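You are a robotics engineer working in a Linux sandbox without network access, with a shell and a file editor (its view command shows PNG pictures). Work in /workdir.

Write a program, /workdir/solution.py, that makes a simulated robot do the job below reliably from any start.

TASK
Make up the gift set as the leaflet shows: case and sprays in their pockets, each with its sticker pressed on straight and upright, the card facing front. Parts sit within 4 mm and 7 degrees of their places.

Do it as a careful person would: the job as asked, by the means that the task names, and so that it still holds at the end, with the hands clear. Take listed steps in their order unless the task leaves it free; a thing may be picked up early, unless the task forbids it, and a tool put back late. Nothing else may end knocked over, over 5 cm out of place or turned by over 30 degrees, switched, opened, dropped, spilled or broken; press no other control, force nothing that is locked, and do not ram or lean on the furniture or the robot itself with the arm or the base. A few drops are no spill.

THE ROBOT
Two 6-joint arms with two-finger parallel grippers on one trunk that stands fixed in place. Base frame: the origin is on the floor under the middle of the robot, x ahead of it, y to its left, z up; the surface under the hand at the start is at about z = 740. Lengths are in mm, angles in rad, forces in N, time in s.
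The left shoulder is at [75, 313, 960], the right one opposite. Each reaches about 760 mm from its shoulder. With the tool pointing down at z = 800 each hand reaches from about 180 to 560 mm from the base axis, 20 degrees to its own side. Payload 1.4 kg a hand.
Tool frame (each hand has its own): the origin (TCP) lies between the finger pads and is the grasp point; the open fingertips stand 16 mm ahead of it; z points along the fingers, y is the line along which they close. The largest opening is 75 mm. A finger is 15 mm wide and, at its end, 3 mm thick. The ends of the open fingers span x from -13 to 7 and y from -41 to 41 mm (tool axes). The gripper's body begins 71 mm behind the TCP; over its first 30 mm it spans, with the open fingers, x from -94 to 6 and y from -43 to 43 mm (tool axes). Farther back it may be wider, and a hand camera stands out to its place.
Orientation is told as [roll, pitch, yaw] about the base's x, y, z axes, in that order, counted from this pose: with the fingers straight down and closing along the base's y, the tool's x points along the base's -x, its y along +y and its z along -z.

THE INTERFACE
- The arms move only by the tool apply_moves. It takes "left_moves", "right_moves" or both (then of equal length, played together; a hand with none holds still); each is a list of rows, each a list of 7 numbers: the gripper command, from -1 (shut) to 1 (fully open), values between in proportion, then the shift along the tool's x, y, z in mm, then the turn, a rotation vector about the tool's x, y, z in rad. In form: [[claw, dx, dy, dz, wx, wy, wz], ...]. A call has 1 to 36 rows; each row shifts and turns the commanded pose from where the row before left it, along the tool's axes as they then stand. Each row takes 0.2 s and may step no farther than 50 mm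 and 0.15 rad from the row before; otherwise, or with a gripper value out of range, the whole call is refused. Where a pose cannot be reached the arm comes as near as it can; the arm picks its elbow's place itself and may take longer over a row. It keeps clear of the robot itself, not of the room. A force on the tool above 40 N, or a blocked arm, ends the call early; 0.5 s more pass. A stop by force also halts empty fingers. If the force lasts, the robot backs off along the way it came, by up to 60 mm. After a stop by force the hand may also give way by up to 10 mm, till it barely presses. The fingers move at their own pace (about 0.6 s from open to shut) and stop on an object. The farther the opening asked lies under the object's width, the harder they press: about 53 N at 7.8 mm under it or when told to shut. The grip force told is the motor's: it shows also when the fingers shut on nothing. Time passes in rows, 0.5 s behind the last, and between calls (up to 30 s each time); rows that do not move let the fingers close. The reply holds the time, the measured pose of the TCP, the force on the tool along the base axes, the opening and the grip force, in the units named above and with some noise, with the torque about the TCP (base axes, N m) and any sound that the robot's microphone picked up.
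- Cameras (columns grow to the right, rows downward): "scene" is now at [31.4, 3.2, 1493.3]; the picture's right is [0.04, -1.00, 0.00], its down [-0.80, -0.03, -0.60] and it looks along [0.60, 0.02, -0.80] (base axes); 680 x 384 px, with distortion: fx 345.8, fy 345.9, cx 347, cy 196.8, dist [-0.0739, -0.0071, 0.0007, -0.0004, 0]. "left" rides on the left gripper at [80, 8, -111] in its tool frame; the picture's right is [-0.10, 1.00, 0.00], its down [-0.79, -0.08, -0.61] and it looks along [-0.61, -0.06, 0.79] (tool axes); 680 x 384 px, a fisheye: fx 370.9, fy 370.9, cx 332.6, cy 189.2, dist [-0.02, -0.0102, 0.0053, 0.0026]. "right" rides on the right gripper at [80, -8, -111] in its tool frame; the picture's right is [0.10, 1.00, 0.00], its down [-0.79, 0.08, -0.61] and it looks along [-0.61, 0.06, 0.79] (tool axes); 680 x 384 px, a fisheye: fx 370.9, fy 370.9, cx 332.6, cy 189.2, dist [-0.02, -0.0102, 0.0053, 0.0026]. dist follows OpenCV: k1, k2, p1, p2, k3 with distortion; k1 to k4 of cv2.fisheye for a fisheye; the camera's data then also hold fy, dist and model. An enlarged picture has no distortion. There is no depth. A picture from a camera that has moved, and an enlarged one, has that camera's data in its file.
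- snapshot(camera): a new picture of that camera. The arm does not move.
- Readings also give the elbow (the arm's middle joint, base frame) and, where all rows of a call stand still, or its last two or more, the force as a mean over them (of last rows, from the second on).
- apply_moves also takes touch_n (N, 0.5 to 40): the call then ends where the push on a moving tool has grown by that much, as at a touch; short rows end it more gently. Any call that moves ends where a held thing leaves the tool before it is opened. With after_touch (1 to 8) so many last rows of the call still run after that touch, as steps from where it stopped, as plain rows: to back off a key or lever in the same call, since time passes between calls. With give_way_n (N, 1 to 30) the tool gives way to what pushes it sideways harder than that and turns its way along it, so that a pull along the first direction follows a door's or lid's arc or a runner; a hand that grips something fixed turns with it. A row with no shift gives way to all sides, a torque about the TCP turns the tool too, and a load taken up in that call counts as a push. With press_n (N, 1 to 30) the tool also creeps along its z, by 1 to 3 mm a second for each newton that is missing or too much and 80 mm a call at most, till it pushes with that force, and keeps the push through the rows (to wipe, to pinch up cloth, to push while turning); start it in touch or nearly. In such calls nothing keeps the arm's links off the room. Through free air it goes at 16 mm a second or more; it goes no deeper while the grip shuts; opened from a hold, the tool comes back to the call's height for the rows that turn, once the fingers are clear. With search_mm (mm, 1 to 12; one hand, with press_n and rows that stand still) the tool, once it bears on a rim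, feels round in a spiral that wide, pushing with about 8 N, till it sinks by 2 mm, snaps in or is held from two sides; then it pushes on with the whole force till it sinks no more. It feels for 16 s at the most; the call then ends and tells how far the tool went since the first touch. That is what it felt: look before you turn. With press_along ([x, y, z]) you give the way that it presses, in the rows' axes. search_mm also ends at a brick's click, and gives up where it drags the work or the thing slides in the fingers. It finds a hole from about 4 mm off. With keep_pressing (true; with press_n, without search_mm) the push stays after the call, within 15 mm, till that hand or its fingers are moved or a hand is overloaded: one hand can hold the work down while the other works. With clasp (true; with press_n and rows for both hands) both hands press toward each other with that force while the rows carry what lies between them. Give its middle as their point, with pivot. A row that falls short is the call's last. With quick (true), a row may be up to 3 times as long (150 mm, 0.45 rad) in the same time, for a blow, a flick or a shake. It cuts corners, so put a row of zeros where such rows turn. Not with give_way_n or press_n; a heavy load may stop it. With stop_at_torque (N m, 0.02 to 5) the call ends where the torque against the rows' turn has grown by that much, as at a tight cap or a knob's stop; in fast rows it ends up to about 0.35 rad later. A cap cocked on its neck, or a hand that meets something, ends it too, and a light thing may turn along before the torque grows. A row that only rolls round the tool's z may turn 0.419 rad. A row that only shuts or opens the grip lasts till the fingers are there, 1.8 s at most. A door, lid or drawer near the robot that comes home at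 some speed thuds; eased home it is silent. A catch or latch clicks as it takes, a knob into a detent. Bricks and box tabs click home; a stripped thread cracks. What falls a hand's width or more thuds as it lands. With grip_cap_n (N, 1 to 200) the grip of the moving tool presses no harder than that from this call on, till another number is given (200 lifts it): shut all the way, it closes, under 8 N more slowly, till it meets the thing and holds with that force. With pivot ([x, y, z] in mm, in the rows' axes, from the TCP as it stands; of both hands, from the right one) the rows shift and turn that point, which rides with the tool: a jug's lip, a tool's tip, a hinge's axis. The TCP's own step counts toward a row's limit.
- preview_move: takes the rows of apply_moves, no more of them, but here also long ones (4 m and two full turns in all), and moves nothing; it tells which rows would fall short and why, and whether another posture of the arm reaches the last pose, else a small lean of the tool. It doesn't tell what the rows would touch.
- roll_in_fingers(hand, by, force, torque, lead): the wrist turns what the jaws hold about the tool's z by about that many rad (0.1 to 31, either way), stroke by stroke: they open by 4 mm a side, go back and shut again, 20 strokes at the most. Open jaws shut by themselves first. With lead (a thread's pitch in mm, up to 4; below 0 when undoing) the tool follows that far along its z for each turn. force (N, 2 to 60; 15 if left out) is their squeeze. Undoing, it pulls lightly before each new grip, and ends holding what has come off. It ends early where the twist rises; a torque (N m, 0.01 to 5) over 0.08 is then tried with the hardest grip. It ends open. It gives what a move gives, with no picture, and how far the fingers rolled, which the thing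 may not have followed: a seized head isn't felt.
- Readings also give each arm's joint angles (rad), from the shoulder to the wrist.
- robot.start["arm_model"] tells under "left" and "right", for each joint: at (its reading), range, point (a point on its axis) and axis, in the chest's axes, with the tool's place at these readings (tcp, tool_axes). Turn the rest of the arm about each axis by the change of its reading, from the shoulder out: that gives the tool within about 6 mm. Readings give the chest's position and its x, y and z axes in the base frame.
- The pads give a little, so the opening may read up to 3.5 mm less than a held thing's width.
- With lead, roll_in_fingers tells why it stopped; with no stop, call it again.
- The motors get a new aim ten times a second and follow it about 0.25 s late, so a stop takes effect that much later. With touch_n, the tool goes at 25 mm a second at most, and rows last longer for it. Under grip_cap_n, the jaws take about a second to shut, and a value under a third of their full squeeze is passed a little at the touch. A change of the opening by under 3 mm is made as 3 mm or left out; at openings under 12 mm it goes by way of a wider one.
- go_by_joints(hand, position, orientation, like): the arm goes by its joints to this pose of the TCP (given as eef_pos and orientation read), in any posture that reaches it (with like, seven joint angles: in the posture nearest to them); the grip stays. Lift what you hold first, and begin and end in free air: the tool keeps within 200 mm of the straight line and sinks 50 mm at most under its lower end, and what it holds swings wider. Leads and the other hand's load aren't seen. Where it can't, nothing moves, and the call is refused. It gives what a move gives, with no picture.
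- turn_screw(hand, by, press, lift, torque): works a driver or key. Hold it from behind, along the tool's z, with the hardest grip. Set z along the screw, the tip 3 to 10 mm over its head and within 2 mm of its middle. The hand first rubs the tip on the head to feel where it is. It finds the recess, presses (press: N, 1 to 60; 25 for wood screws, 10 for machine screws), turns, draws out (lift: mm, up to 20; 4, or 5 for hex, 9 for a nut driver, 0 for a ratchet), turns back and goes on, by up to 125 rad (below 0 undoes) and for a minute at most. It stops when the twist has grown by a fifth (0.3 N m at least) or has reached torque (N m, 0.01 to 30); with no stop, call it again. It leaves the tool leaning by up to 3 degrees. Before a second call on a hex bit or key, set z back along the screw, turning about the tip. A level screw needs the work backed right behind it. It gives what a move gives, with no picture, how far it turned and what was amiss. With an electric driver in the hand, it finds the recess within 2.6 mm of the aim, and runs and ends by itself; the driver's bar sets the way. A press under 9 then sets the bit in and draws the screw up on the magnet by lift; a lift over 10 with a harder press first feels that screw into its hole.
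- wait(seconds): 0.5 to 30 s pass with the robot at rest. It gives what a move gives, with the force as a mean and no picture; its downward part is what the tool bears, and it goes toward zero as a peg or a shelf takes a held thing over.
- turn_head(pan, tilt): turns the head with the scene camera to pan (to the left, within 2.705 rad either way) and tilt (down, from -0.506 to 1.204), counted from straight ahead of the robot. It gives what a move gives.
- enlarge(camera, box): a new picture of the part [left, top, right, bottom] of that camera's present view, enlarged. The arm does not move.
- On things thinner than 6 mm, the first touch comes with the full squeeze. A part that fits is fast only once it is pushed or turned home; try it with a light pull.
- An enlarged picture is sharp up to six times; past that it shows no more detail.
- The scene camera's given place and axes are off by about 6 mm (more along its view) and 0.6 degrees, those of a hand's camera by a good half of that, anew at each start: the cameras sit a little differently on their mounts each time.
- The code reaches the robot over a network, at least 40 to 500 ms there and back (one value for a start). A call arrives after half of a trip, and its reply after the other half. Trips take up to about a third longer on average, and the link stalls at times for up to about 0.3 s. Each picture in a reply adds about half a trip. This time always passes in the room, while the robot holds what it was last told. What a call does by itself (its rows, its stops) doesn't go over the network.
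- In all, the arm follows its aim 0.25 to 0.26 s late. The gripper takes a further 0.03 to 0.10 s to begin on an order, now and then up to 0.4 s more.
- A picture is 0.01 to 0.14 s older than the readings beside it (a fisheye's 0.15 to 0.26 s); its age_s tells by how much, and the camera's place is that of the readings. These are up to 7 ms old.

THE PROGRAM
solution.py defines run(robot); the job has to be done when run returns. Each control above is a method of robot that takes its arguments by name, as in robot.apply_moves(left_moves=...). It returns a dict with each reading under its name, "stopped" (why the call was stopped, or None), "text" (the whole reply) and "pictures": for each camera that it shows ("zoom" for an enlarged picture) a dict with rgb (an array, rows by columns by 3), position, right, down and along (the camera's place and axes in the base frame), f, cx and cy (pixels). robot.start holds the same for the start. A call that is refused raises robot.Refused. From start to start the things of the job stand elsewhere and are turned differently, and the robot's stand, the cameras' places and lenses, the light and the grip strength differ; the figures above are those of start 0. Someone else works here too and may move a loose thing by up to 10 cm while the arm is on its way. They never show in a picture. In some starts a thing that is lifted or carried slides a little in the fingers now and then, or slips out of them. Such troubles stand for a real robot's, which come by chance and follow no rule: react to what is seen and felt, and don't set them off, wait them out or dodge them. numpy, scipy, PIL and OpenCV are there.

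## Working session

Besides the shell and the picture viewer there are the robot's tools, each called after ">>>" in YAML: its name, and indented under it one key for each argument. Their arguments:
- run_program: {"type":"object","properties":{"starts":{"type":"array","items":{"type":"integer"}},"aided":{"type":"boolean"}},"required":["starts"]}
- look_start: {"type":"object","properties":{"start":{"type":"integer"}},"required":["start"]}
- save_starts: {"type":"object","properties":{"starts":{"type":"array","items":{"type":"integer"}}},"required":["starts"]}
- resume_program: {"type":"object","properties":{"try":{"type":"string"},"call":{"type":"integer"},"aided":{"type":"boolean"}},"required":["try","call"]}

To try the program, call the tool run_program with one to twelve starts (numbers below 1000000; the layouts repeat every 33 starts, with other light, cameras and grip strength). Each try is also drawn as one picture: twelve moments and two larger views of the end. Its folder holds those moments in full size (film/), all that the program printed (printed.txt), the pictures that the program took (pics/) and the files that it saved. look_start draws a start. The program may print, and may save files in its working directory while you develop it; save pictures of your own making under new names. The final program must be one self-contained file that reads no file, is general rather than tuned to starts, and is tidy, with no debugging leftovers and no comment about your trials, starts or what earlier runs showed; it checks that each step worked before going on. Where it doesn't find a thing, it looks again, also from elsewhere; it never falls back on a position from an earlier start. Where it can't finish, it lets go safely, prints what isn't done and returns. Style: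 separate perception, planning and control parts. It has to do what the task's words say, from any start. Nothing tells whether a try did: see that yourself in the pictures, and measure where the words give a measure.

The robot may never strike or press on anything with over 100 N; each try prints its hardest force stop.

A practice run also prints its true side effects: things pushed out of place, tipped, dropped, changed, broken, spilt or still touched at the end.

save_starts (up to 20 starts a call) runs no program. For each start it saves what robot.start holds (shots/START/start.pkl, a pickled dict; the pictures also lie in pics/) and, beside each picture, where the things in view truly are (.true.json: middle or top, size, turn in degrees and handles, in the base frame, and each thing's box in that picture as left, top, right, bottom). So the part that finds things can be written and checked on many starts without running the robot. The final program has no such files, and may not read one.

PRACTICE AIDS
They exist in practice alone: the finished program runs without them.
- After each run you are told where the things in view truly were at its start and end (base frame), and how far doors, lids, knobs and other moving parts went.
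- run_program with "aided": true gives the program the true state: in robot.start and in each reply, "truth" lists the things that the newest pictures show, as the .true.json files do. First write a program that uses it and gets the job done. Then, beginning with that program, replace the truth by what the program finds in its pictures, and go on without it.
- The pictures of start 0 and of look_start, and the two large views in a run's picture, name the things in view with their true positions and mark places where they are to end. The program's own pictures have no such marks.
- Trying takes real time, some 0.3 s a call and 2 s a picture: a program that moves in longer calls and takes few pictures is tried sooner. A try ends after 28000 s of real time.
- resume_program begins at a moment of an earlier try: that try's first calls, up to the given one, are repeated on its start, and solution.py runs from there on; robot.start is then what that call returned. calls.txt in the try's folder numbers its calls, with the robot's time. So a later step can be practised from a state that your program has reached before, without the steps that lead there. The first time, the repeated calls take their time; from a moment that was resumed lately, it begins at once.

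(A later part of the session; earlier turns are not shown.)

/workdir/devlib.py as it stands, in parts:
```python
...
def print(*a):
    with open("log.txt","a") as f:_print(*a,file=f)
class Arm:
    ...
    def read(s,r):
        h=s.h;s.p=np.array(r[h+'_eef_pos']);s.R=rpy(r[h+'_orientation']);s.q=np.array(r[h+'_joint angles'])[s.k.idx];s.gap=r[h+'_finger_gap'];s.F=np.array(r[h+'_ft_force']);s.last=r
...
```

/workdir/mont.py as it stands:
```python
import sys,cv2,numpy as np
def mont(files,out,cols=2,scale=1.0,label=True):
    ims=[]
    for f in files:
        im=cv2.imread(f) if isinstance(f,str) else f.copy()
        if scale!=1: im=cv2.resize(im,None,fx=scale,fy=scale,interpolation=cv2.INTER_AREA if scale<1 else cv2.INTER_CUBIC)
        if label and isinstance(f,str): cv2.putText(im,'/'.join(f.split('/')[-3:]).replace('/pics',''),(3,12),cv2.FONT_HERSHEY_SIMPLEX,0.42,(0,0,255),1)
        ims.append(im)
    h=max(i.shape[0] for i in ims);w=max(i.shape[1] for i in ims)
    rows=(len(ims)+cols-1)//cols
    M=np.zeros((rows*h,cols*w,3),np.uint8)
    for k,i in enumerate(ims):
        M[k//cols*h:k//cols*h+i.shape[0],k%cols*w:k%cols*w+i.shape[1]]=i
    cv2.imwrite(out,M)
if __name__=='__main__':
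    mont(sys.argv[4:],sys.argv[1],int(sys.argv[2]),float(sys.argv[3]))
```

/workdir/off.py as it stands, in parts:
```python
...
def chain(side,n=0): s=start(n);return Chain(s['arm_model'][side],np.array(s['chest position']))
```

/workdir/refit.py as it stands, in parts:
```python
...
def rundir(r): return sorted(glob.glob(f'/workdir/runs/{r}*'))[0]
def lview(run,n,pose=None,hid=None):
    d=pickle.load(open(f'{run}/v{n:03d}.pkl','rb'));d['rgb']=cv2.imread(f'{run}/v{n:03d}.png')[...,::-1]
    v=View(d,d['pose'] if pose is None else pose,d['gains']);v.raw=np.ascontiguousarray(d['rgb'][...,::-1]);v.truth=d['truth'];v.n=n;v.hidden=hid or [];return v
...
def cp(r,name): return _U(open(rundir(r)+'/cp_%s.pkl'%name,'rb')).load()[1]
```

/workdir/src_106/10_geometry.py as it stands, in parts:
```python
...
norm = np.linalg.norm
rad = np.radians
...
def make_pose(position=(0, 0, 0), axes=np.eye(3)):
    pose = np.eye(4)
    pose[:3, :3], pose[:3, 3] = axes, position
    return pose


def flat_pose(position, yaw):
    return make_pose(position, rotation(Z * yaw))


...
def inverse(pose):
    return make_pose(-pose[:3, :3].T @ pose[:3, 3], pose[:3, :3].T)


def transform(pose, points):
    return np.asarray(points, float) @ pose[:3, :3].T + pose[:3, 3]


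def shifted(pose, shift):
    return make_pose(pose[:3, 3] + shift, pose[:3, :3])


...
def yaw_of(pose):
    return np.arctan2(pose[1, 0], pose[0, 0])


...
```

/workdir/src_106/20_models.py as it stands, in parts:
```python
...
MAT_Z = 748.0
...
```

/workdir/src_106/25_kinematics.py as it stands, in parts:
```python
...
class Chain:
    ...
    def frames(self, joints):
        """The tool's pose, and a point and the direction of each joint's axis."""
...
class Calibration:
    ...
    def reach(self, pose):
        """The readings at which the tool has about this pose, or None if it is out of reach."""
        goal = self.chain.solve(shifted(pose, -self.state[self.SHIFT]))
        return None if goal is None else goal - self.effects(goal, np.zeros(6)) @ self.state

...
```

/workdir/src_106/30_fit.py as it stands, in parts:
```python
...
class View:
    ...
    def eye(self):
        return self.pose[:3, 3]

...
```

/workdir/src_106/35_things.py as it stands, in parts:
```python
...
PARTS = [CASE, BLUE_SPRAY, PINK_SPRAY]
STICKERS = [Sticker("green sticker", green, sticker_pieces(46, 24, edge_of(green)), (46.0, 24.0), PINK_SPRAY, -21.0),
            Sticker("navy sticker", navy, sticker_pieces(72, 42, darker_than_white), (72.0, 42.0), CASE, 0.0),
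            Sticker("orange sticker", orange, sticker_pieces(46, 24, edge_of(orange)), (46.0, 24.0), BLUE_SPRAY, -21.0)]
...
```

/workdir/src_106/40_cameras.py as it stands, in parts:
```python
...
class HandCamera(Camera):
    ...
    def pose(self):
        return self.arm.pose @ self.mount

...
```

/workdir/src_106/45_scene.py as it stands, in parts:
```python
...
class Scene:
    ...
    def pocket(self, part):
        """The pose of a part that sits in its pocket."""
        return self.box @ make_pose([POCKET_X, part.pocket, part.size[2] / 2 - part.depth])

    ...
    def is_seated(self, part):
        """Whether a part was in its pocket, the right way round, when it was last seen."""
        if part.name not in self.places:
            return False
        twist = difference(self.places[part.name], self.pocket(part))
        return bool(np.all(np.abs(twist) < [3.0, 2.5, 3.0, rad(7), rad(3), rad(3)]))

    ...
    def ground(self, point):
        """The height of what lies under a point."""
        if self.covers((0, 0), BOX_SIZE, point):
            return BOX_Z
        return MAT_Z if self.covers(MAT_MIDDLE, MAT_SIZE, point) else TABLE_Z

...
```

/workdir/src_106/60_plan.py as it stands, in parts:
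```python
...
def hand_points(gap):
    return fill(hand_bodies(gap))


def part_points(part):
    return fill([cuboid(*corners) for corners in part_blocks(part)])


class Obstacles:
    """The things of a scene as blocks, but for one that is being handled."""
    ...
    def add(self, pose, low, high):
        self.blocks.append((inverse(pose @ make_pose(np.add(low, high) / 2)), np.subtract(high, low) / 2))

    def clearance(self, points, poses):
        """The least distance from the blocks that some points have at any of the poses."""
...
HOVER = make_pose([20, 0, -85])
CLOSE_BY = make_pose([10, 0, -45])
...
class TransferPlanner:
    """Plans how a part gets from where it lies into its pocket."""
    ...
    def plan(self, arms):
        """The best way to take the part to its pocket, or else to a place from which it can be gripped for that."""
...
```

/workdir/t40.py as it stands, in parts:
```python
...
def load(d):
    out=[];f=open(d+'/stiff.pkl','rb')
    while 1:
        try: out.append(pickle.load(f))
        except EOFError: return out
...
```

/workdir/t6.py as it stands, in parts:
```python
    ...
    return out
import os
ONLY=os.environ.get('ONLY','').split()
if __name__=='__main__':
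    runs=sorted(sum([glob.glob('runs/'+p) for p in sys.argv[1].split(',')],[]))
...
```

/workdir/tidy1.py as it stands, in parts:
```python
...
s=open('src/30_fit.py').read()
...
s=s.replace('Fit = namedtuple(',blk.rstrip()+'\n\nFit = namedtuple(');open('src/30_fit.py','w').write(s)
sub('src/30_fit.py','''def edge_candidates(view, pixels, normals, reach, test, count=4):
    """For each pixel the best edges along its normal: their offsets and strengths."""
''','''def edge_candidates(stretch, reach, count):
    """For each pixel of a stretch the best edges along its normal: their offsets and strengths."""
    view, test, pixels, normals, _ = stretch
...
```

```bash
cd /workdir && python3 mont.py m.png 2 0.8 runs/107_start20823/v072.png runs/107_start20823/v075.png runs/107_start20823/v081.png runs/107_start20823/v096.png; grep -nE '^(18[0-9]|19[0-9]|21[0-3]) ' runs/107_start20823/moves.txt | cut -c1-200; cat refit.py; cat src/35_things.py
```

```text
41:181 l back_off to [305.5 132.9 796.1] len 30.0 err [ 0.6 -0.4  1. ] [-0.2 -0.2 -0. ]deg F [-0.6  0.4 -3.2] gap 46.5
42:182 l check to [324.1 143.2 856.5] len 63.0 err [1.6 0.9 1. ] [-0.1 -0.  -0.1]deg F [-0.6 -0.3 -2.8] gap 46.5
43:196 r back_off to [ 455.4 -322.   936.7] len 50.0 err [ 0.  -1.1 -1.1] [-0.   0.1 -0.1]deg F [-5.1  3.  -1.7] gap 75.0
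# refit.py: re-runs saved fits with the present source
import sys,glob,pickle,re
import numpy as np
for f in sorted(glob.glob('/workdir/src/*.py')): exec(open(f).read())
np.set_printoptions(precision=1,suppress=True,linewidth=200)
def rundir(r): return sorted(glob.glob(f'/workdir/runs/{r}*'))[0]
def lview(run,n,pose=None,hid=None):
    d=pickle.load(open(f'{run}/v{n:03d}.pkl','rb'));d['rgb']=cv2.imread(f'{run}/v{n:03d}.png')[...,::-1]
    v=View(d,d['pose'] if pose is None else pose,d['gains']);v.raw=np.ascontiguousarray(d['rgb'][...,::-1]);v.truth=d['truth'];v.n=n;v.hidden=hid or [];return v
def lfit(run,k):
    d=pickle.load(open(f'{run}/f{k:03d}.pkl','rb'));d['V']=[lview(run,*v) for v in d['views']];return d
def fits(run,pat):
    return [int(m.group(1)) for m in (re.search(r' fit (\d+) (%s) '%pat,l) for l in open(run+'/log.txt')) if m]
def tp(v,name):
    t=[x for k,x in v.truth.items() if name in k]
    if not t: return None
    t=t[0];return flat_pose(t['centre'],rad(t['yaw']+90))@make_pose([0,7.5*('spray' in t['name']),0])
def tw(e): return '%s %s'%(e[:3].round(1),np.degrees(e[3:]).round(1))
from mont import mont
def hitsim(v,pieces,pose,sp=2.,floor=-np.inf):
    im=v.raw.copy()
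    for pc,(P,N) in zip(pieces,outline_samples(v,pieces,pose,sp)):
        s=v.shows(v.project(P))&(P[:,2]>floor)
        if not s.any(): continue
        P,N=P[s],N[s];N=N*v.grain(P);U=v.project(P);o,st=edge_candidates(v,U,N,4,pc.test,3)
        for u,n,oo,ss in zip(U,N,o,st):
            h=(ss*np.exp(-.5*oo**2)).max()
            cv2.circle(im,tuple(int(x) for x in u*8),14,(0,255,0) if h>.25 else (0,0,255) if ss.max()<.25 else (255,0,255),-1,cv2.LINE_AA,3)
    return im
class _U(pickle.Unpickler):
    def persistent_load(s,i): return None if i=='robot' else (PARTS+STICKERS)[int(i[2:])] if i[0]=='T' else globals()[i[2:]]
    def find_class(s,m,n): return globals()[n] if n in globals() and not m.startswith(('numpy','scipy','builtins','copyreg')) else super().find_class(m,n)
def cp(r,name): return _U(open(rundir(r)+'/cp_%s.pkl'%name,'rb')).load()[1]
# ---------------------------------------------------------------------------
# Perception: how the things look (colours are balanced on the box's white top)
# ---------------------------------------------------------------------------

def redness(colours):
    return np.log((colours[..., 0] + 10) / (colours[..., 1] + 10))


def blueness(colours):
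    return np.log((colours[..., 2] + 10) / (colours[..., 1] + 10))


def coolness(colours):
    return blueness(colours) - redness(colours)


def brightness(colours):
    return np.log(colours.mean(-1) + 10)


def yellow(colours):
    return ramp(-blueness(colours), 0.4, 0.6) * ramp(redness(colours), 0.4, 0.33) * ramp(redness(colours), -0.05, 0.05)


def pink(colours):
    return ramp(redness(colours), 0.06, 0.36) * ramp(blueness(colours), -0.08, 0.0)


def blue(colours):
    return ramp(coolness(colours), 0.2, 0.5) * ramp(redness(colours), -0.06, -0.12)


def green(colours):
    return ramp(-redness(colours), 0.15, 0.35) * ramp(-blueness(colours), 0.0, 0.1)


def orange(colours):
    """In bright light the camera cuts off its red, so that it looks yellow."""
    reddish = np.maximum(ramp(redness(colours), 0.25, 0.37), 0.7 * ramp(colours[..., 0], 195, 215))
    return reddish * ramp(-blueness(colours), 0.3, 0.5)


def navy(colours):
    return ramp(blueness(colours), 0.11, 0.2) * ramp(redness(colours), -0.1, -0.05) * ramp(redness(colours), 0.2, 0.1)


def edge_of(colour, step=0.3):
    """A test for edges with more of a colour inside than outside."""
    return lambda inside, outside: ramp(colour(inside) - colour(outside), step / 4, step)


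def box_rim(inside, outside):
    return (ramp(inside[..., 2] / (outside[..., 2] + 5), 1.25, 1.6) * ramp(coolness(inside), -0.5, -0.35)
            * (0.55 + 0.45 * ramp(coolness(inside) - coolness(outside), 0.05, 0.2)))


def box_slot(inside, outside):
    return 0.5 * ramp(outside[..., 2] / (inside[..., 2] + 5), 1.0, 1.15) * ramp(coolness(inside), -0.45, -0.3)


def clear_plastic(inside, outside):
    """It is lighter than the mat, and cooler in colour than the box and the table's wood."""
    lighter = ramp(brightness(inside) - brightness(outside), 0.02, 0.15)
    cooler = coolness(inside) - coolness(outside)
    on_white = 0.8 * ramp(cooler, 0.005, 0.045) * ramp(coolness(inside), 0.0, 0.03)
    on_wood = ramp(cooler, 0.04, 0.08) * ramp(coolness(outside), -0.1, -0.16)
    return np.maximum.reduce([lighter, on_white, on_wood])


def tinted_plastic(colour):
    tint = edge_of(colour, 0.12)
    return lambda inside, outside: np.maximum(tint(inside, outside), 0.7 * clear_plastic(inside, outside))


def darker_than_white(inside, outside):
    return ramp(brightness(outside) - brightness(inside), 0.1, 0.4) * ramp(blueness(inside), -0.05, 0.05)


def darker_inside(inside, outside):
    return ramp(outside.sum(-1) / (inside.sum(-1) + 10), 1.15, 1.5)


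def slab(length, width, radius, layers):
    """Corners of a rounded body; each layer is a height and how far it is drawn in."""
    return np.vstack([at_height(rounded_rectangle(length - 2 * inset, width - 2 * inset, radius - inset), z)
                      for z, inset in layers])


def along_x(points):
    return points[:, [2, 0, 1]]


def rod(diameter, begin, end):
    return along_x(slab(diameter, diameter, diameter / 2, [(begin, 0), (end, 0)]))


def spray_pieces(colour):
    """A spray's clear bottle, its coloured collar and its cap."""
    body = np.vstack([slab(33.8, 33.8, 8.6, [(-50.2, 1.3), (-49.8, 0.4), (-49, 0), (8.1, 0)]),
                      slab(22.8, 22.8, 11.4, [(15.9, 0)])])
    cap = slab(21, 21, 10.5, [(28.8, 0), (49.7, 0), (51, 1.3)])
    return [Piece(along_x(body), clear_plastic, True), Piece(rod(24.1, 15, 28.8), edge_of(colour), True),
            Piece(along_x(cap), tinted_plastic(colour), True)]


def sticker_pieces(length, width, test):
    """The printed field inside a sticker's white border."""
    return [Piece(at_height(rounded_rectangle(length - 2.4, width - 2.4, 3), 0), test)]


BOX_PIECES = [Piece(at_height(rounded_rectangle(154, 232), 0), box_rim),
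              Piece(at_height(rounded_rectangle(4, 163) + [62.5, 0], -1), box_slot)]
CASE_PIECES = [Piece(slab(112.2, 56, 8.2, [(-11.7, 2.2), (-9.5, 0), (10.4, 0), (11.7, 1.2)]), edge_of(yellow))]
CARD_PIECES = [Piece(cuboid((-0.5, -CARD_WIDTH / 2, 0), (0.5, CARD_WIDTH / 2, CARD_HEIGHT)), edge_of(yellow))]

Part = namedtuple("Part", "name colour pieces size balance pocket depth extras")
Part.__doc__ = """A part with its size, the x of its centre of weight, the y and depth of its pocket
and the corners of what sticks out of it. Its frame has the origin in its middle and x along it."""

Sticker = namedtuple("Sticker", "name colour pieces size part middle")
Sticker.__doc__ = """A sticker, the part it goes on and the x of its middle there."""

KEY_RING = [((14, -33, -3), (38, -10, 3))]
RING_MIDDLE, RING_RADIUS = np.array([26.0, -22.5, 0.0]), 9.5
CASE = Part("yellow case", yellow, CASE_PIECES, (112.0, 56.0, 22.0), 0.0, 0.0, 9.0, [])
BLUE_SPRAY = Part("blue spray", blue, spray_pieces(blue), (102.0, 34.0, 34.0), -15.0, -82.0, 12.0, KEY_RING)
PINK_SPRAY = Part("pink spray", pink, spray_pieces(pink), (102.0, 34.0, 34.0), -15.0, 82.0, 12.0, KEY_RING)
PARTS = [CASE, BLUE_SPRAY, PINK_SPRAY]
STICKERS = [Sticker("green sticker", green, sticker_pieces(46, 24, edge_of(green)), (46.0, 24.0), PINK_SPRAY, -21.0),
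            Sticker("navy sticker", navy, sticker_pieces(72, 42, darker_than_white), (72.0, 42.0), CASE, 0.0),
            Sticker("orange sticker", orange, sticker_pieces(46, 24, edge_of(orange)), (46.0, 24.0), BLUE_SPRAY, -21.0)]


def part_blocks(part):
    """The room that a part takes, as pairs of opposite corners."""
    half = np.array(part.size) / 2
    return [(-half, half), *part.extras]
```

View /workdir/m.png

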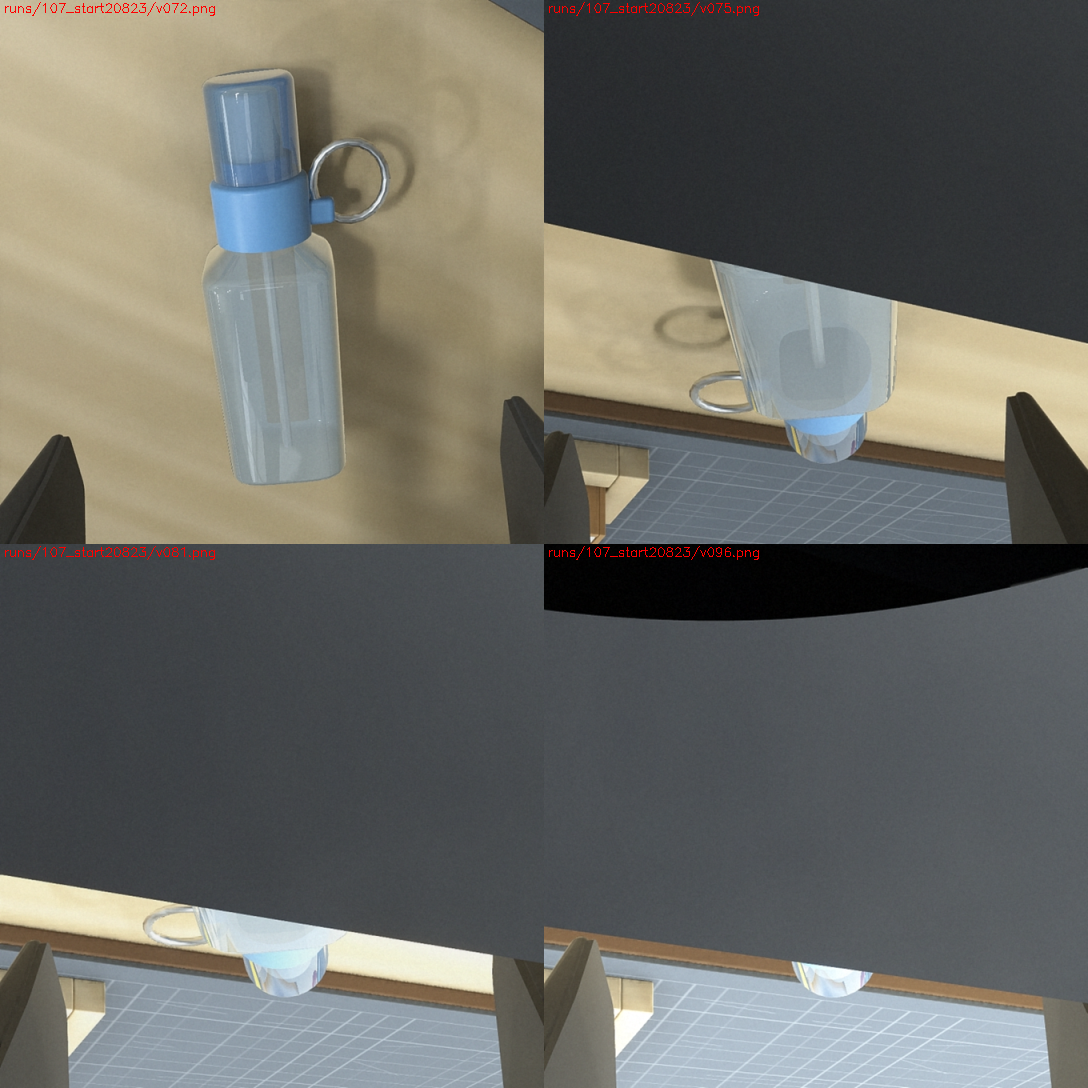

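```bash
cd /workdir; cat src/20_models.py; cat > t45.py <<'E'
exec(open('refit.py').read())
run=rundir('107_start20823')
planes=[]
for n,pts in [(75,[(0,223),(543,343)]),(81,[(0,331),(543,415)]),(96,[(0,383),(543,458)])]:
    v=lview(run,n);h=v.raw.shape[0];k=h/544
    d=pickle.load(open(f'{run}/v{n:03d}.pkl','rb'))
    R=v.pose[:3,:3];rays=[R@np.array([(x*k-d['cx'])/d['f'],(y*k-d['cy'])/d['f'],1]) for x,y in pts]
    N=np.cross(*rays);N/=norm(N);print(n,v.raw.shape,'eye',v.eye,'along',R[:,2],'normal',(N*100),'d',N@v.eye)
    print('   hand',(v.pose@inverse(make_pose([80,8,-111])))[:3,3])
    planes.append((N,N@v.eye))
# scene camera
import json
j=json.load(open('start0/pics/000_scene.json'));print(j)
E
python3 t45.py
```

```text
# ---------------------------------------------------------------------------
# What is known beforehand: the shapes of the gripper and of the things (mm)
# ---------------------------------------------------------------------------

FULL_OPENING = 75.0
TIP = 16.0
# Cross sections of a finger in the tool frame: z, x from, x to, thickness.
FINGER = [(16.0, -4.7, 5.0, 1.4), (11.8, -10.3, 7.8, 1.6), (-14.8, -29.1, 7.9, 6.3),
          (-50.3, -63.8, 8.6, 20.5), (-72.0, -94.0, 8.6, 23.0)]

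# The heights of the table, the mat on it, the top of the box and the stickers on their peel block.
TABLE_Z = 740.0
MAT_Z = 748.0
BOX_Z = 772.0
LINER_Z = 814.3

# The frame of the box: origin in the middle of its top, x to the back, y to the left.
BOX_SIZE = (158.0, 236.0)
POCKET_X = -12.0
SLOT_X = 63.0
SLOT_DEPTH, SLOT_PLAY = 19.0, 1.4
# The lean in its slot (degrees) at which the middle of the card comes to be 4 mm off its place.
CARD_LEAN = 4.2
MAT_MIDDLE, MAT_SIZE = (45.0, 0.0), (290.0, 780.0)

# The frame of the card: origin in the middle of its lower edge, x through it, z up.
CARD_WIDTH, CARD_HEIGHT, CARD_THICKNESS = 160.0, 122.0, 1.5
CARD_TOP = np.array([[0, -CARD_WIDTH / 2, CARD_HEIGHT], [0, CARD_WIDTH / 2, CARD_HEIGHT]])

# The card's stand is a bar: the heights of its slot's floor and of its top, and its width behind the slot.
BAR_FLOOR_Z, BAR_TOP_Z, BAR_BACK = 750.0, 766.0, 10.0


def finger_sections(gap, side):
    """The corners of a finger's cross sections in the tool frame, from its tip back."""
    return [np.array([[x, side * (gap / 2 + y), z] for x in (back, front) for y in (0, thickness)])
            for z, back, front, thickness in FINGER]


def gripper_bodies(gap):
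    """The gripper as convex bodies in the tool frame."""
    bodies = [cuboid((-94, -41, -90), (9, 41, -66))]
    for side in (-1, 1):
        sections = finger_sections(gap, side)
        bodies += [np.vstack(sections[:3]), np.vstack(sections[2:])]
    return bodies


def hand_bodies(gap):
    """The gripper with the wrist behind it and the camera on its stick."""
    return gripper_bodies(gap) + [cuboid((-65, -38, -215), (30, 38, -90)), cuboid((30, -18, -135), (102, 18, -98))]
75 (680, 680, 3) eye [138.   42.3 877.5] along [ 0.8  0.4 -0.3] normal [58.6  0.8 81. ] d 792.333371421673
   hand [264.8  17.6 831.7]
81 (680, 680, 3) eye [137.2  47.5 874.2] along [ 0.8  0.4 -0.3] normal [48.8  1.6 87.3] d 830.8459151658934
   hand [263.5  23.  826.9]
96 (680, 680, 3) eye [136.6  48.3 873. ] along [ 0.8  0.4 -0.3] normal [44.4  1.  89.6] d 843.4824413304765
   hand [262.9  23.4 826. ]
{'position': [31.4, 3.2, 1493.3], 'right': [0.0407, -0.9992, 0.0], 'down': [-0.7998, -0.0325, -0.5994], 'along': [0.5989, 0.0244, -0.8004], 'f': 345.8, 'cx': 347.0, 'cy': 196.8, 'fy': 345.9, 'dist': [-0.0739, -0.0071, 0.0007, -0.0004, 0], 'model': 'radial', 'age_s': 0.025}
```

View /workdir/start0/pics/000_scene.png

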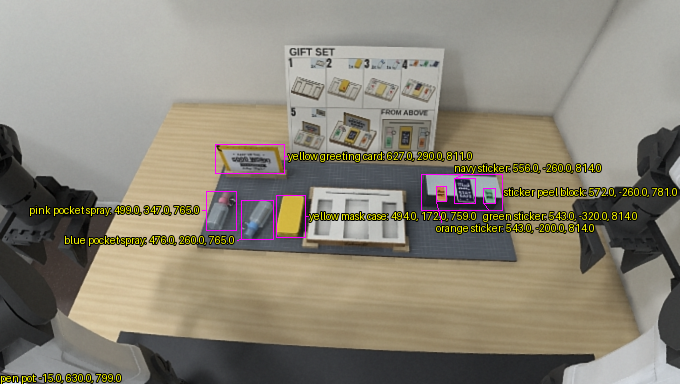

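```bash
cd /workdir && head -50 t42.py; echo ....; head -40 t43.py; echo ....; head -30 t44.py; diff src_096/60_plan.py src/60_plan.py | grep '^<' | head -120
```

```text
from refit import *
def score(view,pose,roll=0):
    pose=pose@make_pose([0,0,0],rotation(X*rad(roll)))
    angles = rad(np.arange(160, 381, 10))
    rays = np.column_stack([np.cos(angles), np.sin(angles), 0 * angles])
    best = 0.0
    for middle in lattice(np.arange(23, 29.1, 0.75), np.arange(-26, -18, 0.75), [0]).reshape(-1, 3):
        circles = middle + np.array([7.0, 9.5, 12.0])[:, None, None] * rays
        inner, wire, outer = np.log(view.colours(view.project(transform(pose, circles))) + 10)
        ridge = np.sum((wire - inner) * (wire - outer), 1)
        best = max(best, np.mean(ramp(ridge, 0.01, 0.05)))
    return best
out=[];ims=[]
for run in sorted(glob.glob('runs/07[069]_*')+glob.glob('runs/069_*')):
    for k in fits(run,'fit_part'):
        d=lfit(run,k)
        if len(d['pieces'])!=3 or len(d['V'])<2: continue
        F=Fit(*d['fit'])
        if not trusted(F): continue
        for i,v in enumerate(d['V']):
            out.append((run,k,v.n,i,F.pose[1,3]>15,score(v,F.pose,0),score(v,F.pose,180),score(v,F.pose,-90)))
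            g=lattice(np.arange(6,46,.25),np.arange(-42,-2,.25),[0])[:,:,0]
            ims.append((out[-1],v.colours(v.project(transform(F.pose,g)))[...,::-1].clip(0,255).astype(np.uint8)))
np.set_printoptions(precision=2)
rows=[]
for kind in(0,1):
  for box in (0,1):
    o=[r for r in out if r[3]==kind and r[4]==box]
    if not o: continue
    a=np.array([r[5:] for r in o]);print(kind,box,len(o),'s0',np.percentile(a[:,0],[0,2,10,50]),'s180',np.percentile(a[:,1],[50,90,98,100]),'up',np.percentile(a[:,2],[50,90,98,100]))
    for r in sorted(o,key=lambda r:r[5])[:4]: print('   ',r[0][5:],r[1:3],np.array(r[5:]))
    s=sorted([x for x in ims if x[0] in o],key=lambda x:x[0][5]);rows.append(np.hstack([x[1] for x in s[:6]+s[-2:]]))
cv2.imwrite('pics/a.png',np.vstack(rows))
....
from refit import *
from multiprocessing import Pool
def one(r):
    W=cp(r,'orange_st');sc=W.scene
    d=Y*(-95-sc.box[1,3]);sc.box=shifted(sc.box,d)
    for k in sc.places: sc.places[k]=shifted(sc.places[k],d)
    st=STICKERS[2];goal=sc.sticker_place(st);sk=plan_skew(W.right,st,goal);lay=goal@laying_pose(st,usual_hold(st,sk))
    ob=Obstacles(sc,st.part).with_hand(lay,10);pt=transform(goal,pinning_spot(st));arm=W.left
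    tips = np.vstack([finger_sections(0, side)[0] for side in (-1, 1)]);body = hand_points(0)[hand_points(0)[:, 2] < -10]
    out=[]
    for lean in (41,45,48,52,55):
        for yaw in (105,97,90,82):
            for roll in (25,35,45,55,65,80):
                axes = hand_pose(np.zeros(3), -yaw * arm.sign, lean)[:3, :3] @ rotation(Z * rad(roll) * arm.sign)
                corners = tips @ axes.T
                tool = make_pose(-corners[corners[:, 2] < corners[:, 2].min() + 0.5].mean(0), axes)
                p=shifted(tool,pt);s=strain(arm,[p,shifted(p,Z*25)])
                if s<1.0:
                    j=arm.calibration.reach(p);c=ob.clearance(body,[p])
                    if c>5: out.append('%d/%d/%d s%.1f e%.2f l%.2f c%.0f'%(lean,yaw,roll,s,j[2],arm.chain.leeway(j),c))
    return r+' '+str(W.left.calibration.state[24:])+'\n  '+' | '.join(out)
with Pool(4) as P:
    for l in P.map(one,['100_start20164','100_start20169','100_start20168']): print(l)
....
from refit import *
W=cp('100_start20164','orange_st');sc=W.scene;eye=W.head.pose[:3,3];print(eye)
st=STICKERS[2]
for s in (0,-50,-87,-102):
    goal=shifted(sc.sticker_place(st),Y*(s+102))
    for sk in (0,8,16,-8):
        lay=goal@laying_pose(st,usual_hold(st,rad(sk)));j=W.right.calibration.reach(lay)
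        if j is None: print(s,sk,'X');continue
        pose,pts,ax=W.right.chain.frames(j);g=goal[:3,3]
        pr=[(eye+(p-eye)*(g[2]-eye[2])/(p[2]-eye[2])-g)[:2].round() for p in pts[2:]]
        print(s,sk,j.round(2).tolist(),[p.round().tolist() for p in pts[2:]],'proj',[p.tolist() for p in pr])
< def watching_pose(scene, y):
<     """A pose from which the right hand's camera sees the box from the side, clear of a hand at work at that y."""
<     return scene.box @ hand_pose([-45, min(y, 0) - 215, 130], 85, 45)
< def strain(arm, poses):
<         if joints is None or arm.chain.leeway(joints) < 0.05:
< Transfer = namedtuple("Transfer", "grasp opening goal")
< Transfer.__doc__ = """The tool's pose in the part's frame, the fingers' opening, and the pose to put the part in."""
< def grasp_cost(arm, obstacles, tool, opening):
<     """What it costs to come to a tool pose with the fingers open, or to leave it."""
<     way = [tool, tool @ CLOSE_BY, tool @ HOVER]
<     room = obstacles.clearance(hand_points(opening), way)
<     if room < 0.5:
<         return np.inf
<     return strain(arm, [tool, way[2], shifted(tool, [0, 0, 45])]) + 2 * ramp(room, 6, 0.5)
< 
< 
< def resting_places(scene, part, obstacles):
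<     """Free places to put a part down on, nearest first, and least turned from its pocket first."""
<     here = scene.places[part.name][:3, 3]
<     spots = [here] + [transform(scene.box, [x, y, 0]) for x in (-10, -35, -60, -180) for y in range(200, 341, 35)]
<     spots.sort(key=lambda spot: norm(spot[:2] - here[:2]) + 100 * (scene.ground(spot) != MAT_Z))
<     points = part_points(part)
<     for yaw in (0, 30, -30, 60, -60, 75, -75, 90, -90):
<         for spot in spots:
<             pose = flat_pose([*spot[:2], scene.ground(spot) + part.size[2] / 2], yaw_of(scene.box) + rad(yaw))
<             grounds = {scene.ground(corner) for corner in transform(pose, cuboid(*part_blocks(part)[0]) * 0.8)}
<             if len(grounds) == 1 and BOX_Z not in grounds and obstacles.clearance(points[points[:, 2] > 0], [pose]) > 6:
<                 yield pose
< def plan_transfer(arm, scene, part):
<     """The best way to take a part to its pocket, or else to a place from which it can be gripped for that.
<     A spray that has rolled over is set down there on an edge, from which it tips onto its next side."""
<     obstacles = Obstacles(scene, part)
<     narrow = part.size[1] + 12
<     openings = {min(part.size[1] + 22, FULL_OPENING): 0.0, narrow: 0.7}
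<     pocket = scene.pocket(part)
<     has_rolled = scene.places[part.name][2, 2] < 0.5
< 
<     def pick_cost(pose, grasp):
<         return min((grasp_cost(arm, obstacles, pose @ grasp, opening) + cost, opening)
<                    for opening, cost in openings.items())
< 
<     picks, fitting = [], []
<     for grasp, cost in grasps(part):
<         placing = grasp_cost(arm, obstacles, pocket @ grasp, narrow)
<         if np.isfinite(placing):
<             fitting.append(grasp)
<         if has_rolled:
<             grasp, placing = rolled(90) @ grasp, np.inf
<         picking, opening = pick_cost(scene.places[part.name], grasp)
<         if np.isfinite(picking):
<             picks.append((cost + picking + placing, cost + picking, Transfer(grasp, opening, pocket)))
<     if any(np.isfinite(pick[0]) for pick in picks):
<         return min(picks, key=lambda pick: pick[0])[2]
<     picks = [pick[2] for pick in sorted(picks, key=lambda pick: pick[1])[:6]]
<     for place in resting_places(scene, part, obstacles) if picks else []:
<         if any(pick_cost(place, grasp)[0] < 2 for grasp in fitting[:3]):
<             goal = place @ ON_EDGE if has_rolled else place
<             for pick in picks:
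<                 if grasp_cost(arm, obstacles, goal @ pick.grasp, narrow) < 2 + has_rolled:
<                     return pick._replace(goal=goal)
<     raise Trouble(f"the {part.name} lies where it cannot be gripped")
```

```bash
cd /workdir && cat > t46.py <<'E'
from refit import *
import pickle
run=rundir('107_start20823')
W=cp('107_start20823','blue');sc=W.scene
def P(p,r): return make_pose(p,Rotation.from_euler('xyz',r,degrees=True).as_matrix())
class B(Obstacles):
    def __init__(s,x,z): s.blocks=[];s.add(np.eye(4),(-300,-440,0),(x,440,z))
b=B(165,860)
tool=P([320.6,.6,764],[30,0,30.3])@P([-13.3,15.1,0],[90,0,-10])
for dz in(8,0,-4): print('142',b.clearance(hand_points(35),[shifted(tool,Z*dz)]),transform(tool,[80,8,-111]),transform(tool,[0,0,-215]), W.left.chain.frames(W.left.calibration.reach(tool))[1])
for n in (75,81,96):
    v=lview(run,n);hand=v.pose@inverse(W.cameras[W.left].mount)
    print(n,hand[:3,3],np.degrees(np.arccos(-hand[2,2])),[round(b.clearance(hand_points(55),[hand@inverse(HOVER)@o]),1) for o in(HOVER,CLOSE_BY,np.eye(4))])
E
python3 t46.py; grep -h "robot's body" runs/*/log.txt | wc -l; grep -l "robot's body" runs/*/log.txt; ls shots | wc -l; ls shots/0 shots/0/pics; python3 -c "
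import json;print(json.load(open('shots/0/pics/000_scene.true.json')))" | cut -c1-700
```

```text
142 7.4540111569321255 [347.5 122.5 826.2] [242.2 182.3 877.4] [[  59.9  300.   919.1]
 [  73.5  285.4  960. ]
 [ 200.8  149.4 1147.1]
 [ 181.6  169.8  896.4]
 [ 238.8  108.9  888.1]
 [ 232.3   95.9  837.3]]
142 7.4540111569321255 [347.5 122.5 826.2] [242.2 182.3 877.4] [[  59.9  300.   919.1]
 [  73.5  285.4  960. ]
 [ 200.8  149.4 1147.1]
 [ 181.6  169.8  896.4]
 [ 238.8  108.9  888.1]
 [ 232.3   95.9  837.3]]
142 7.4540111569321255 [347.5 122.5 826.2] [242.2 182.3 877.4] [[  59.9  300.   919.1]
 [  73.5  285.4  960. ]
 [ 200.8  149.4 1147.1]
 [ 181.6  169.8  896.4]
 [ 238.8  108.9  888.1]
 [ 232.3   95.9  837.3]]
75 [245.6  97.5 832.9] 34.64298387182053 [np.float64(-4.5), np.float64(-25.3), np.float64(-11.2)]
81 [244.2 102.8 828.3] 34.019114765569775 [np.float64(-7.5), np.float64(-26.6), np.float64(-12.6)]
96 [243.9 103.3 827.4] 34.13010451376728 [np.float64(-8.7), np.float64(-27.0), np.float64(-13.0)]
3
runs/033_start5/log.txt
runs/107_start20823/log.txt
120
shots/0:
pics
start.pkl

shots/0/pics:
000_left.json
000_left.png
000_left.true.json
000_right.json
000_right.png
000_right.true.json
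000_scene.json
000_scene.png
000_scene.true.json
{'time_s': 0.0, 'things': [{'name': 'yellow mask case', 'centre': [494.0, 172.0, 759.0], 'size': [56.0, 112.0, 22.0], 'yaw': 89.0, 'tilt': 0, 'foot_top_z': [748.0, 770.0], 'box': [276, 195, 305, 237]}, {'name': 'pink pocket spray', 'centre': [499.0, 347.0, 765.0], 'size': [49.0, 102.0, 34.0], 'yaw': -95.0, 'tilt': 0, 'foot_top_z': [748.0, 782.0], 'box': [206, 191, 236, 230]}, {'name': 'blue pocket spray', 'centre': [476.0, 260.0, 765.0], 'size': [49.0, 102.0, 34.0], 'yaw': 73.0, 'tilt': 0, 'foot_top_z': [748.0, 782.0], 'box': [241, 200, 273, 239]}, {'name': 'navy sticker', 'centre': [556.0, -260.0, 814.0], 'size': [42.0, 72.0, 0.0], 'yaw': -90.0, 'tilt': 0, 'foot_top_z': [814.0, 815.0], 'box
```

```bash
cd /workdir && cat > t47.py <<'E'
from refit import *
import json,copy,time,sys
from multiprocessing import Pool
class B(Obstacles):
    def __init__(s,x,z): s.blocks=[];s.add(np.eye(4),(-300,-440,0),(x,440,z))
beam=B(165,860)
SH={**{k:-50 for k in(1,5,6,16,26,31)},**{k:50 for k in(2,10,14,19,21,22,23,29)},28:100}
def layout(n,W,seed=None):
    sc=W.scene;T={}
    for c in('scene','left','right'):
        for t in json.load(open(f'shots/{n}/pics/000_{c}.true.json'))['things']: T[t['name']]=t
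    s=SH.get(n,0);sc.box=flat_pose([500,5+s,772],0);sc.places={}
    def g(k): 
        t=[v for q,v in T.items() if k in q][0];return flat_pose(t['centre'],rad(t['yaw']+90))@make_pose([0,7.5*('spray' in t['name']),0])
    for p,k in zip(PARTS,('mask','blue pocket','pink pocket')): sc.places[p.name]=g(k)
    for st in STICKERS: sc.places[st.name]=g(st.name)
    sc.card=flat_pose([628,290+s,750],0)
    return sc
def one(a):
    n,seed,ck=a
    W=cp(ck,'blue');sc=layout(n,W);out=[];worst=999;fail=False;rng=np.random.default_rng(seed);cnt=0
    moved=None if seed is None else PARTS[rng.integers(3)]
    for p in PARTS:
        if p is moved:
            for _ in range(200):
                a=rng.uniform(0,7);q=shifted(sc.places[p.name],np.array([np.cos(a),np.sin(a),0])*rng.uniform(30,100))@flat_pose([0,0,0],rad(rng.uniform(-30,30)))
                pts=part_points(p)
                if sc.ground(q[:3,3])==MAT_Z and Obstacles(sc,p).clearance(pts[pts[:,2]>0],[q])>8: sc.places[p.name]=q;out.append('moved %s'%q[:2,3].round());break
        for k in range(4):
            try: t=TransferPlanner(sc,p).plan([W.left,W.right])
            except Trouble as e: out.append('FAIL '+str(e));fail=True;sc.places[p.name]=sc.pocket(p);break
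            pl=sc.places[p.name]
            c=beam.clearance(hand_points(55),[x@t.grasp@o for x in(pl,t.goal) for o in(HOVER,CLOSE_BY,np.eye(4))]);worst=min(worst,c);cnt+=1
            sc.places[p.name]=t.goal
            pitch=np.degrees(np.arctan2(t.grasp[0,2],-t.grasp[2,2]))
            if sc.is_seated(p): out.append('%s%s p%.0f%s'%(p.name[0],'R'*(t.arm is W.right),pitch,' c%.0f'%c*int(c<70)));break
            out.append('%s->(%.0f,%.0f,y%.0f)%s'%(p.name[0],*t.goal[:2,3],np.degrees(yaw_of(t.goal)),' c%.0f'%c*int(c<70)))
        else: fail=True;out.append('LOOP')
    return n,fail,worst,cnt,' | '.join(out)
if __name__=='__main__':
    ck=sys.argv[1]
    with Pool(4) as P:
        if len(sys.argv)==2:
            for n,f,w,c,l in P.map(one,[(n,None,ck) for n in range(33)]):
                if '->' in l or f or w<70: print(n,l)
        else:
            R=P.map(one,[(n,1000*k+n,ck) for n in range(33) for k in range(int(sys.argv[2]))])
            print('n',len(R),'fail',sum(r[1] for r in R),'near',sum(r[2]<25 for r in R),'transfers',sum(r[3] for r in R))
            for n,f,w,c,l in R:
                if f or w<25: print(n,l)
E
nproc; time python3 t47.py 107_start20823
```

```text
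2multiprocessing.pool.RemoteTraceback: 
"""
Traceback (most recent call last):
  File "/workdir/t47.py", line 21, in one
    W=cp(ck,'blue');sc=layout(n,W);out=[];worst=999;fail=False;rng=np.random.default_rng(seed);cnt=0
                       ~~~~~~^^^^^
  File "/workdir/t47.py", line 11, in layout
    for t in json.load(open(f'shots/{n}/pics/000_{c}.true.json'))['things']: T[t['name']]=t
                       ~~~~^^^^^^^^^^^^^^^^^^^^^^^^^^^^^^^^^^^^^
FileNotFoundError: [Errno 2] No such file or directory: 'shots/21/pics/000_scene.true.json'
"""

The above exception was the direct cause of the following exception:

Traceback (most recent call last):
  File "/workdir/t47.py", line 44, in <module>
    for n,f,w,c,l in P.map(one,[(n,None,ck) for n in range(33)]):
                     ~~~~~^^^^^^^^^^^^^^^^^^^^^^^^^^^^^^^^^^^^^^
FileNotFoundError: [Errno 2] No such file or directory: 'shots/21/pics/000_scene.true.json'

real	1m48.283s
user	3m30.152s
sys	0m0.139s
```

```bash
cd /workdir && python3 - <<'E'
import os
have={}
for d in os.listdir('shots'):
    if d.isdigit(): have.setdefault(int(d)%33,[]).append(int(d))
print([k for k in range(33) if k not in have]); print({k:min(v) for k,v in have.items()})
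E
python3 - <<'E'
import re
s=open('/workdir/t47.py').read()
s=s.replace("f'shots/{n}/pics","f'shots/{SHOT[n]}/pics").replace("def layout(","import os\nSHOT={int(d)%33:int(d) for d in os.listdir('shots') if d.isdigit()}\ndef layout(").replace("Pool(4)","Pool(2)")
open('/workdir/t47.py','w').write(s)
E
export OMP_NUM_THREADS=1; time python3 t47.py 107_start20823
```

```text
[20, 21, 22, 23, 24, 25, 26, 27, 28, 29, 30, 31, 32]
{3: 3, 11: 11, 16: 16, 0: 0, 8: 8, 19: 19, 13: 13, 6: 6, 18: 18, 14: 14, 5: 5, 17: 17, 4: 4, 9: 9, 15: 15, 10: 10, 12: 12, 1: 1, 7: 7, 2: 2}multiprocessing.pool.RemoteTraceback: 
"""
Traceback (most recent call last):
  File "/workdir/t47.py", line 23, in one
    W=cp(ck,'blue');sc=layout(n,W);out=[];worst=999;fail=False;rng=np.random.default_rng(seed);cnt=0
                       ~~~~~~^^^^^
  File "/workdir/t47.py", line 13, in layout
    for t in json.load(open(f'shots/{SHOT[n]}/pics/000_{c}.true.json'))['things']: T[t['name']]=t
                                     ~~~~^^^
KeyError: 20
"""

The above exception was the direct cause of the following exception:

Traceback (most recent call last):
  File "/workdir/t47.py", line 46, in <module>
    for n,f,w,c,l in P.map(one,[(n,None,ck) for n in range(33)]):
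                     ~~~~~^^^^^^^^^^^^^^^^^^^^^^^^^^^^^^^^^^^^^^
KeyError: 20

real	2m1.439s
user	3m53.592s
sys	0m0.175s
```

>>> save_starts:
  starts: [20,21,22,23,24,25,26,27,28,29,30,31,32]

```text
shots/20: start.pkl, pics/000_scene.true.json, pics/000_right.true.json, pics/000_left.true.json
shots/21: start.pkl, pics/000_scene.true.json, pics/000_right.true.json, pics/000_left.true.json
shots/22: start.pkl, pics/000_scene.true.json, pics/000_right.true.json, pics/000_left.true.json
shots/23: start.pkl, pics/000_scene.true.json, pics/000_right.true.json, pics/000_left.true.json
shots/24: start.pkl, pics/000_scene.true.json, pics/000_right.true.json, pics/000_left.true.json
shots/25: start.pkl, pics/000_scene.true.json, pics/000_right.true.json, pics/000_left.true.json
shots/26: start.pkl, pics/000_scene.true.json, pics/000_right.true.json, pics/000_left.true.json
shots/27: start.pkl, pics/000_scene.true.json, pics/000_right.true.json, pics/000_left.true.json
shots/28: start.pkl, pics/000_scene.true.json, pics/000_right.true.json, pics/000_left.true.json
shots/29: start.pkl, pics/000_scene.true.json, pics/000_right.true.json, pics/000_left.true.json
shots/30: start.pkl, pics/000_scene.true.json, pics/000_right.true.json, pics/000_left.true.json
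shots/31: start.pkl, pics/000_scene.true.json, pics/000_right.true.json, pics/000_left.true.json
shots/32: start.pkl, pics/000_scene.true.json, pics/000_right.true.json, pics/000_left.true.json
```

```bash
cd /workdir && export OMP_NUM_THREADS=1; time python3 t47.py 107_start20823
```

```text
0 y->(320,100,y30) c48 | y p20 c11 | b->(320,135,y30) c35 | b p35 c-26 | p p10
1 y p30 | b p45 c59 | p p15
5 y p30 | b p45 c59 | p->(490,295,y0) | p p15
6 y p30 | b p45 c59 | p p15
10 y p15 | b p25 | p->(320,115,y30) c35 | p p10 c28
16 y p30 | b p45 c59 | p p15
24 y->(320,100,y30) c48 | y p20 c11 | b p35 | p p10
25 y p20 | b p35 | p->(320,135,y30) c35 | p p10 c28
26 y p30 | b p45 c59 | p p15
27 y p20 | b p35 | p->(320,135,y30) c35 | p p10 c28
28 y->(320,95,y30) c48 | y p10 c40 | b p15 | p->(465,340,y0) | p p10
29 y->(320,115,y30) c48 | y p15 c26 | b p25 | p p10
31 y p30 | b p45 c59 | p p15
real	3m54.997s
user	7m23.570s
sys	0m0.204s
```

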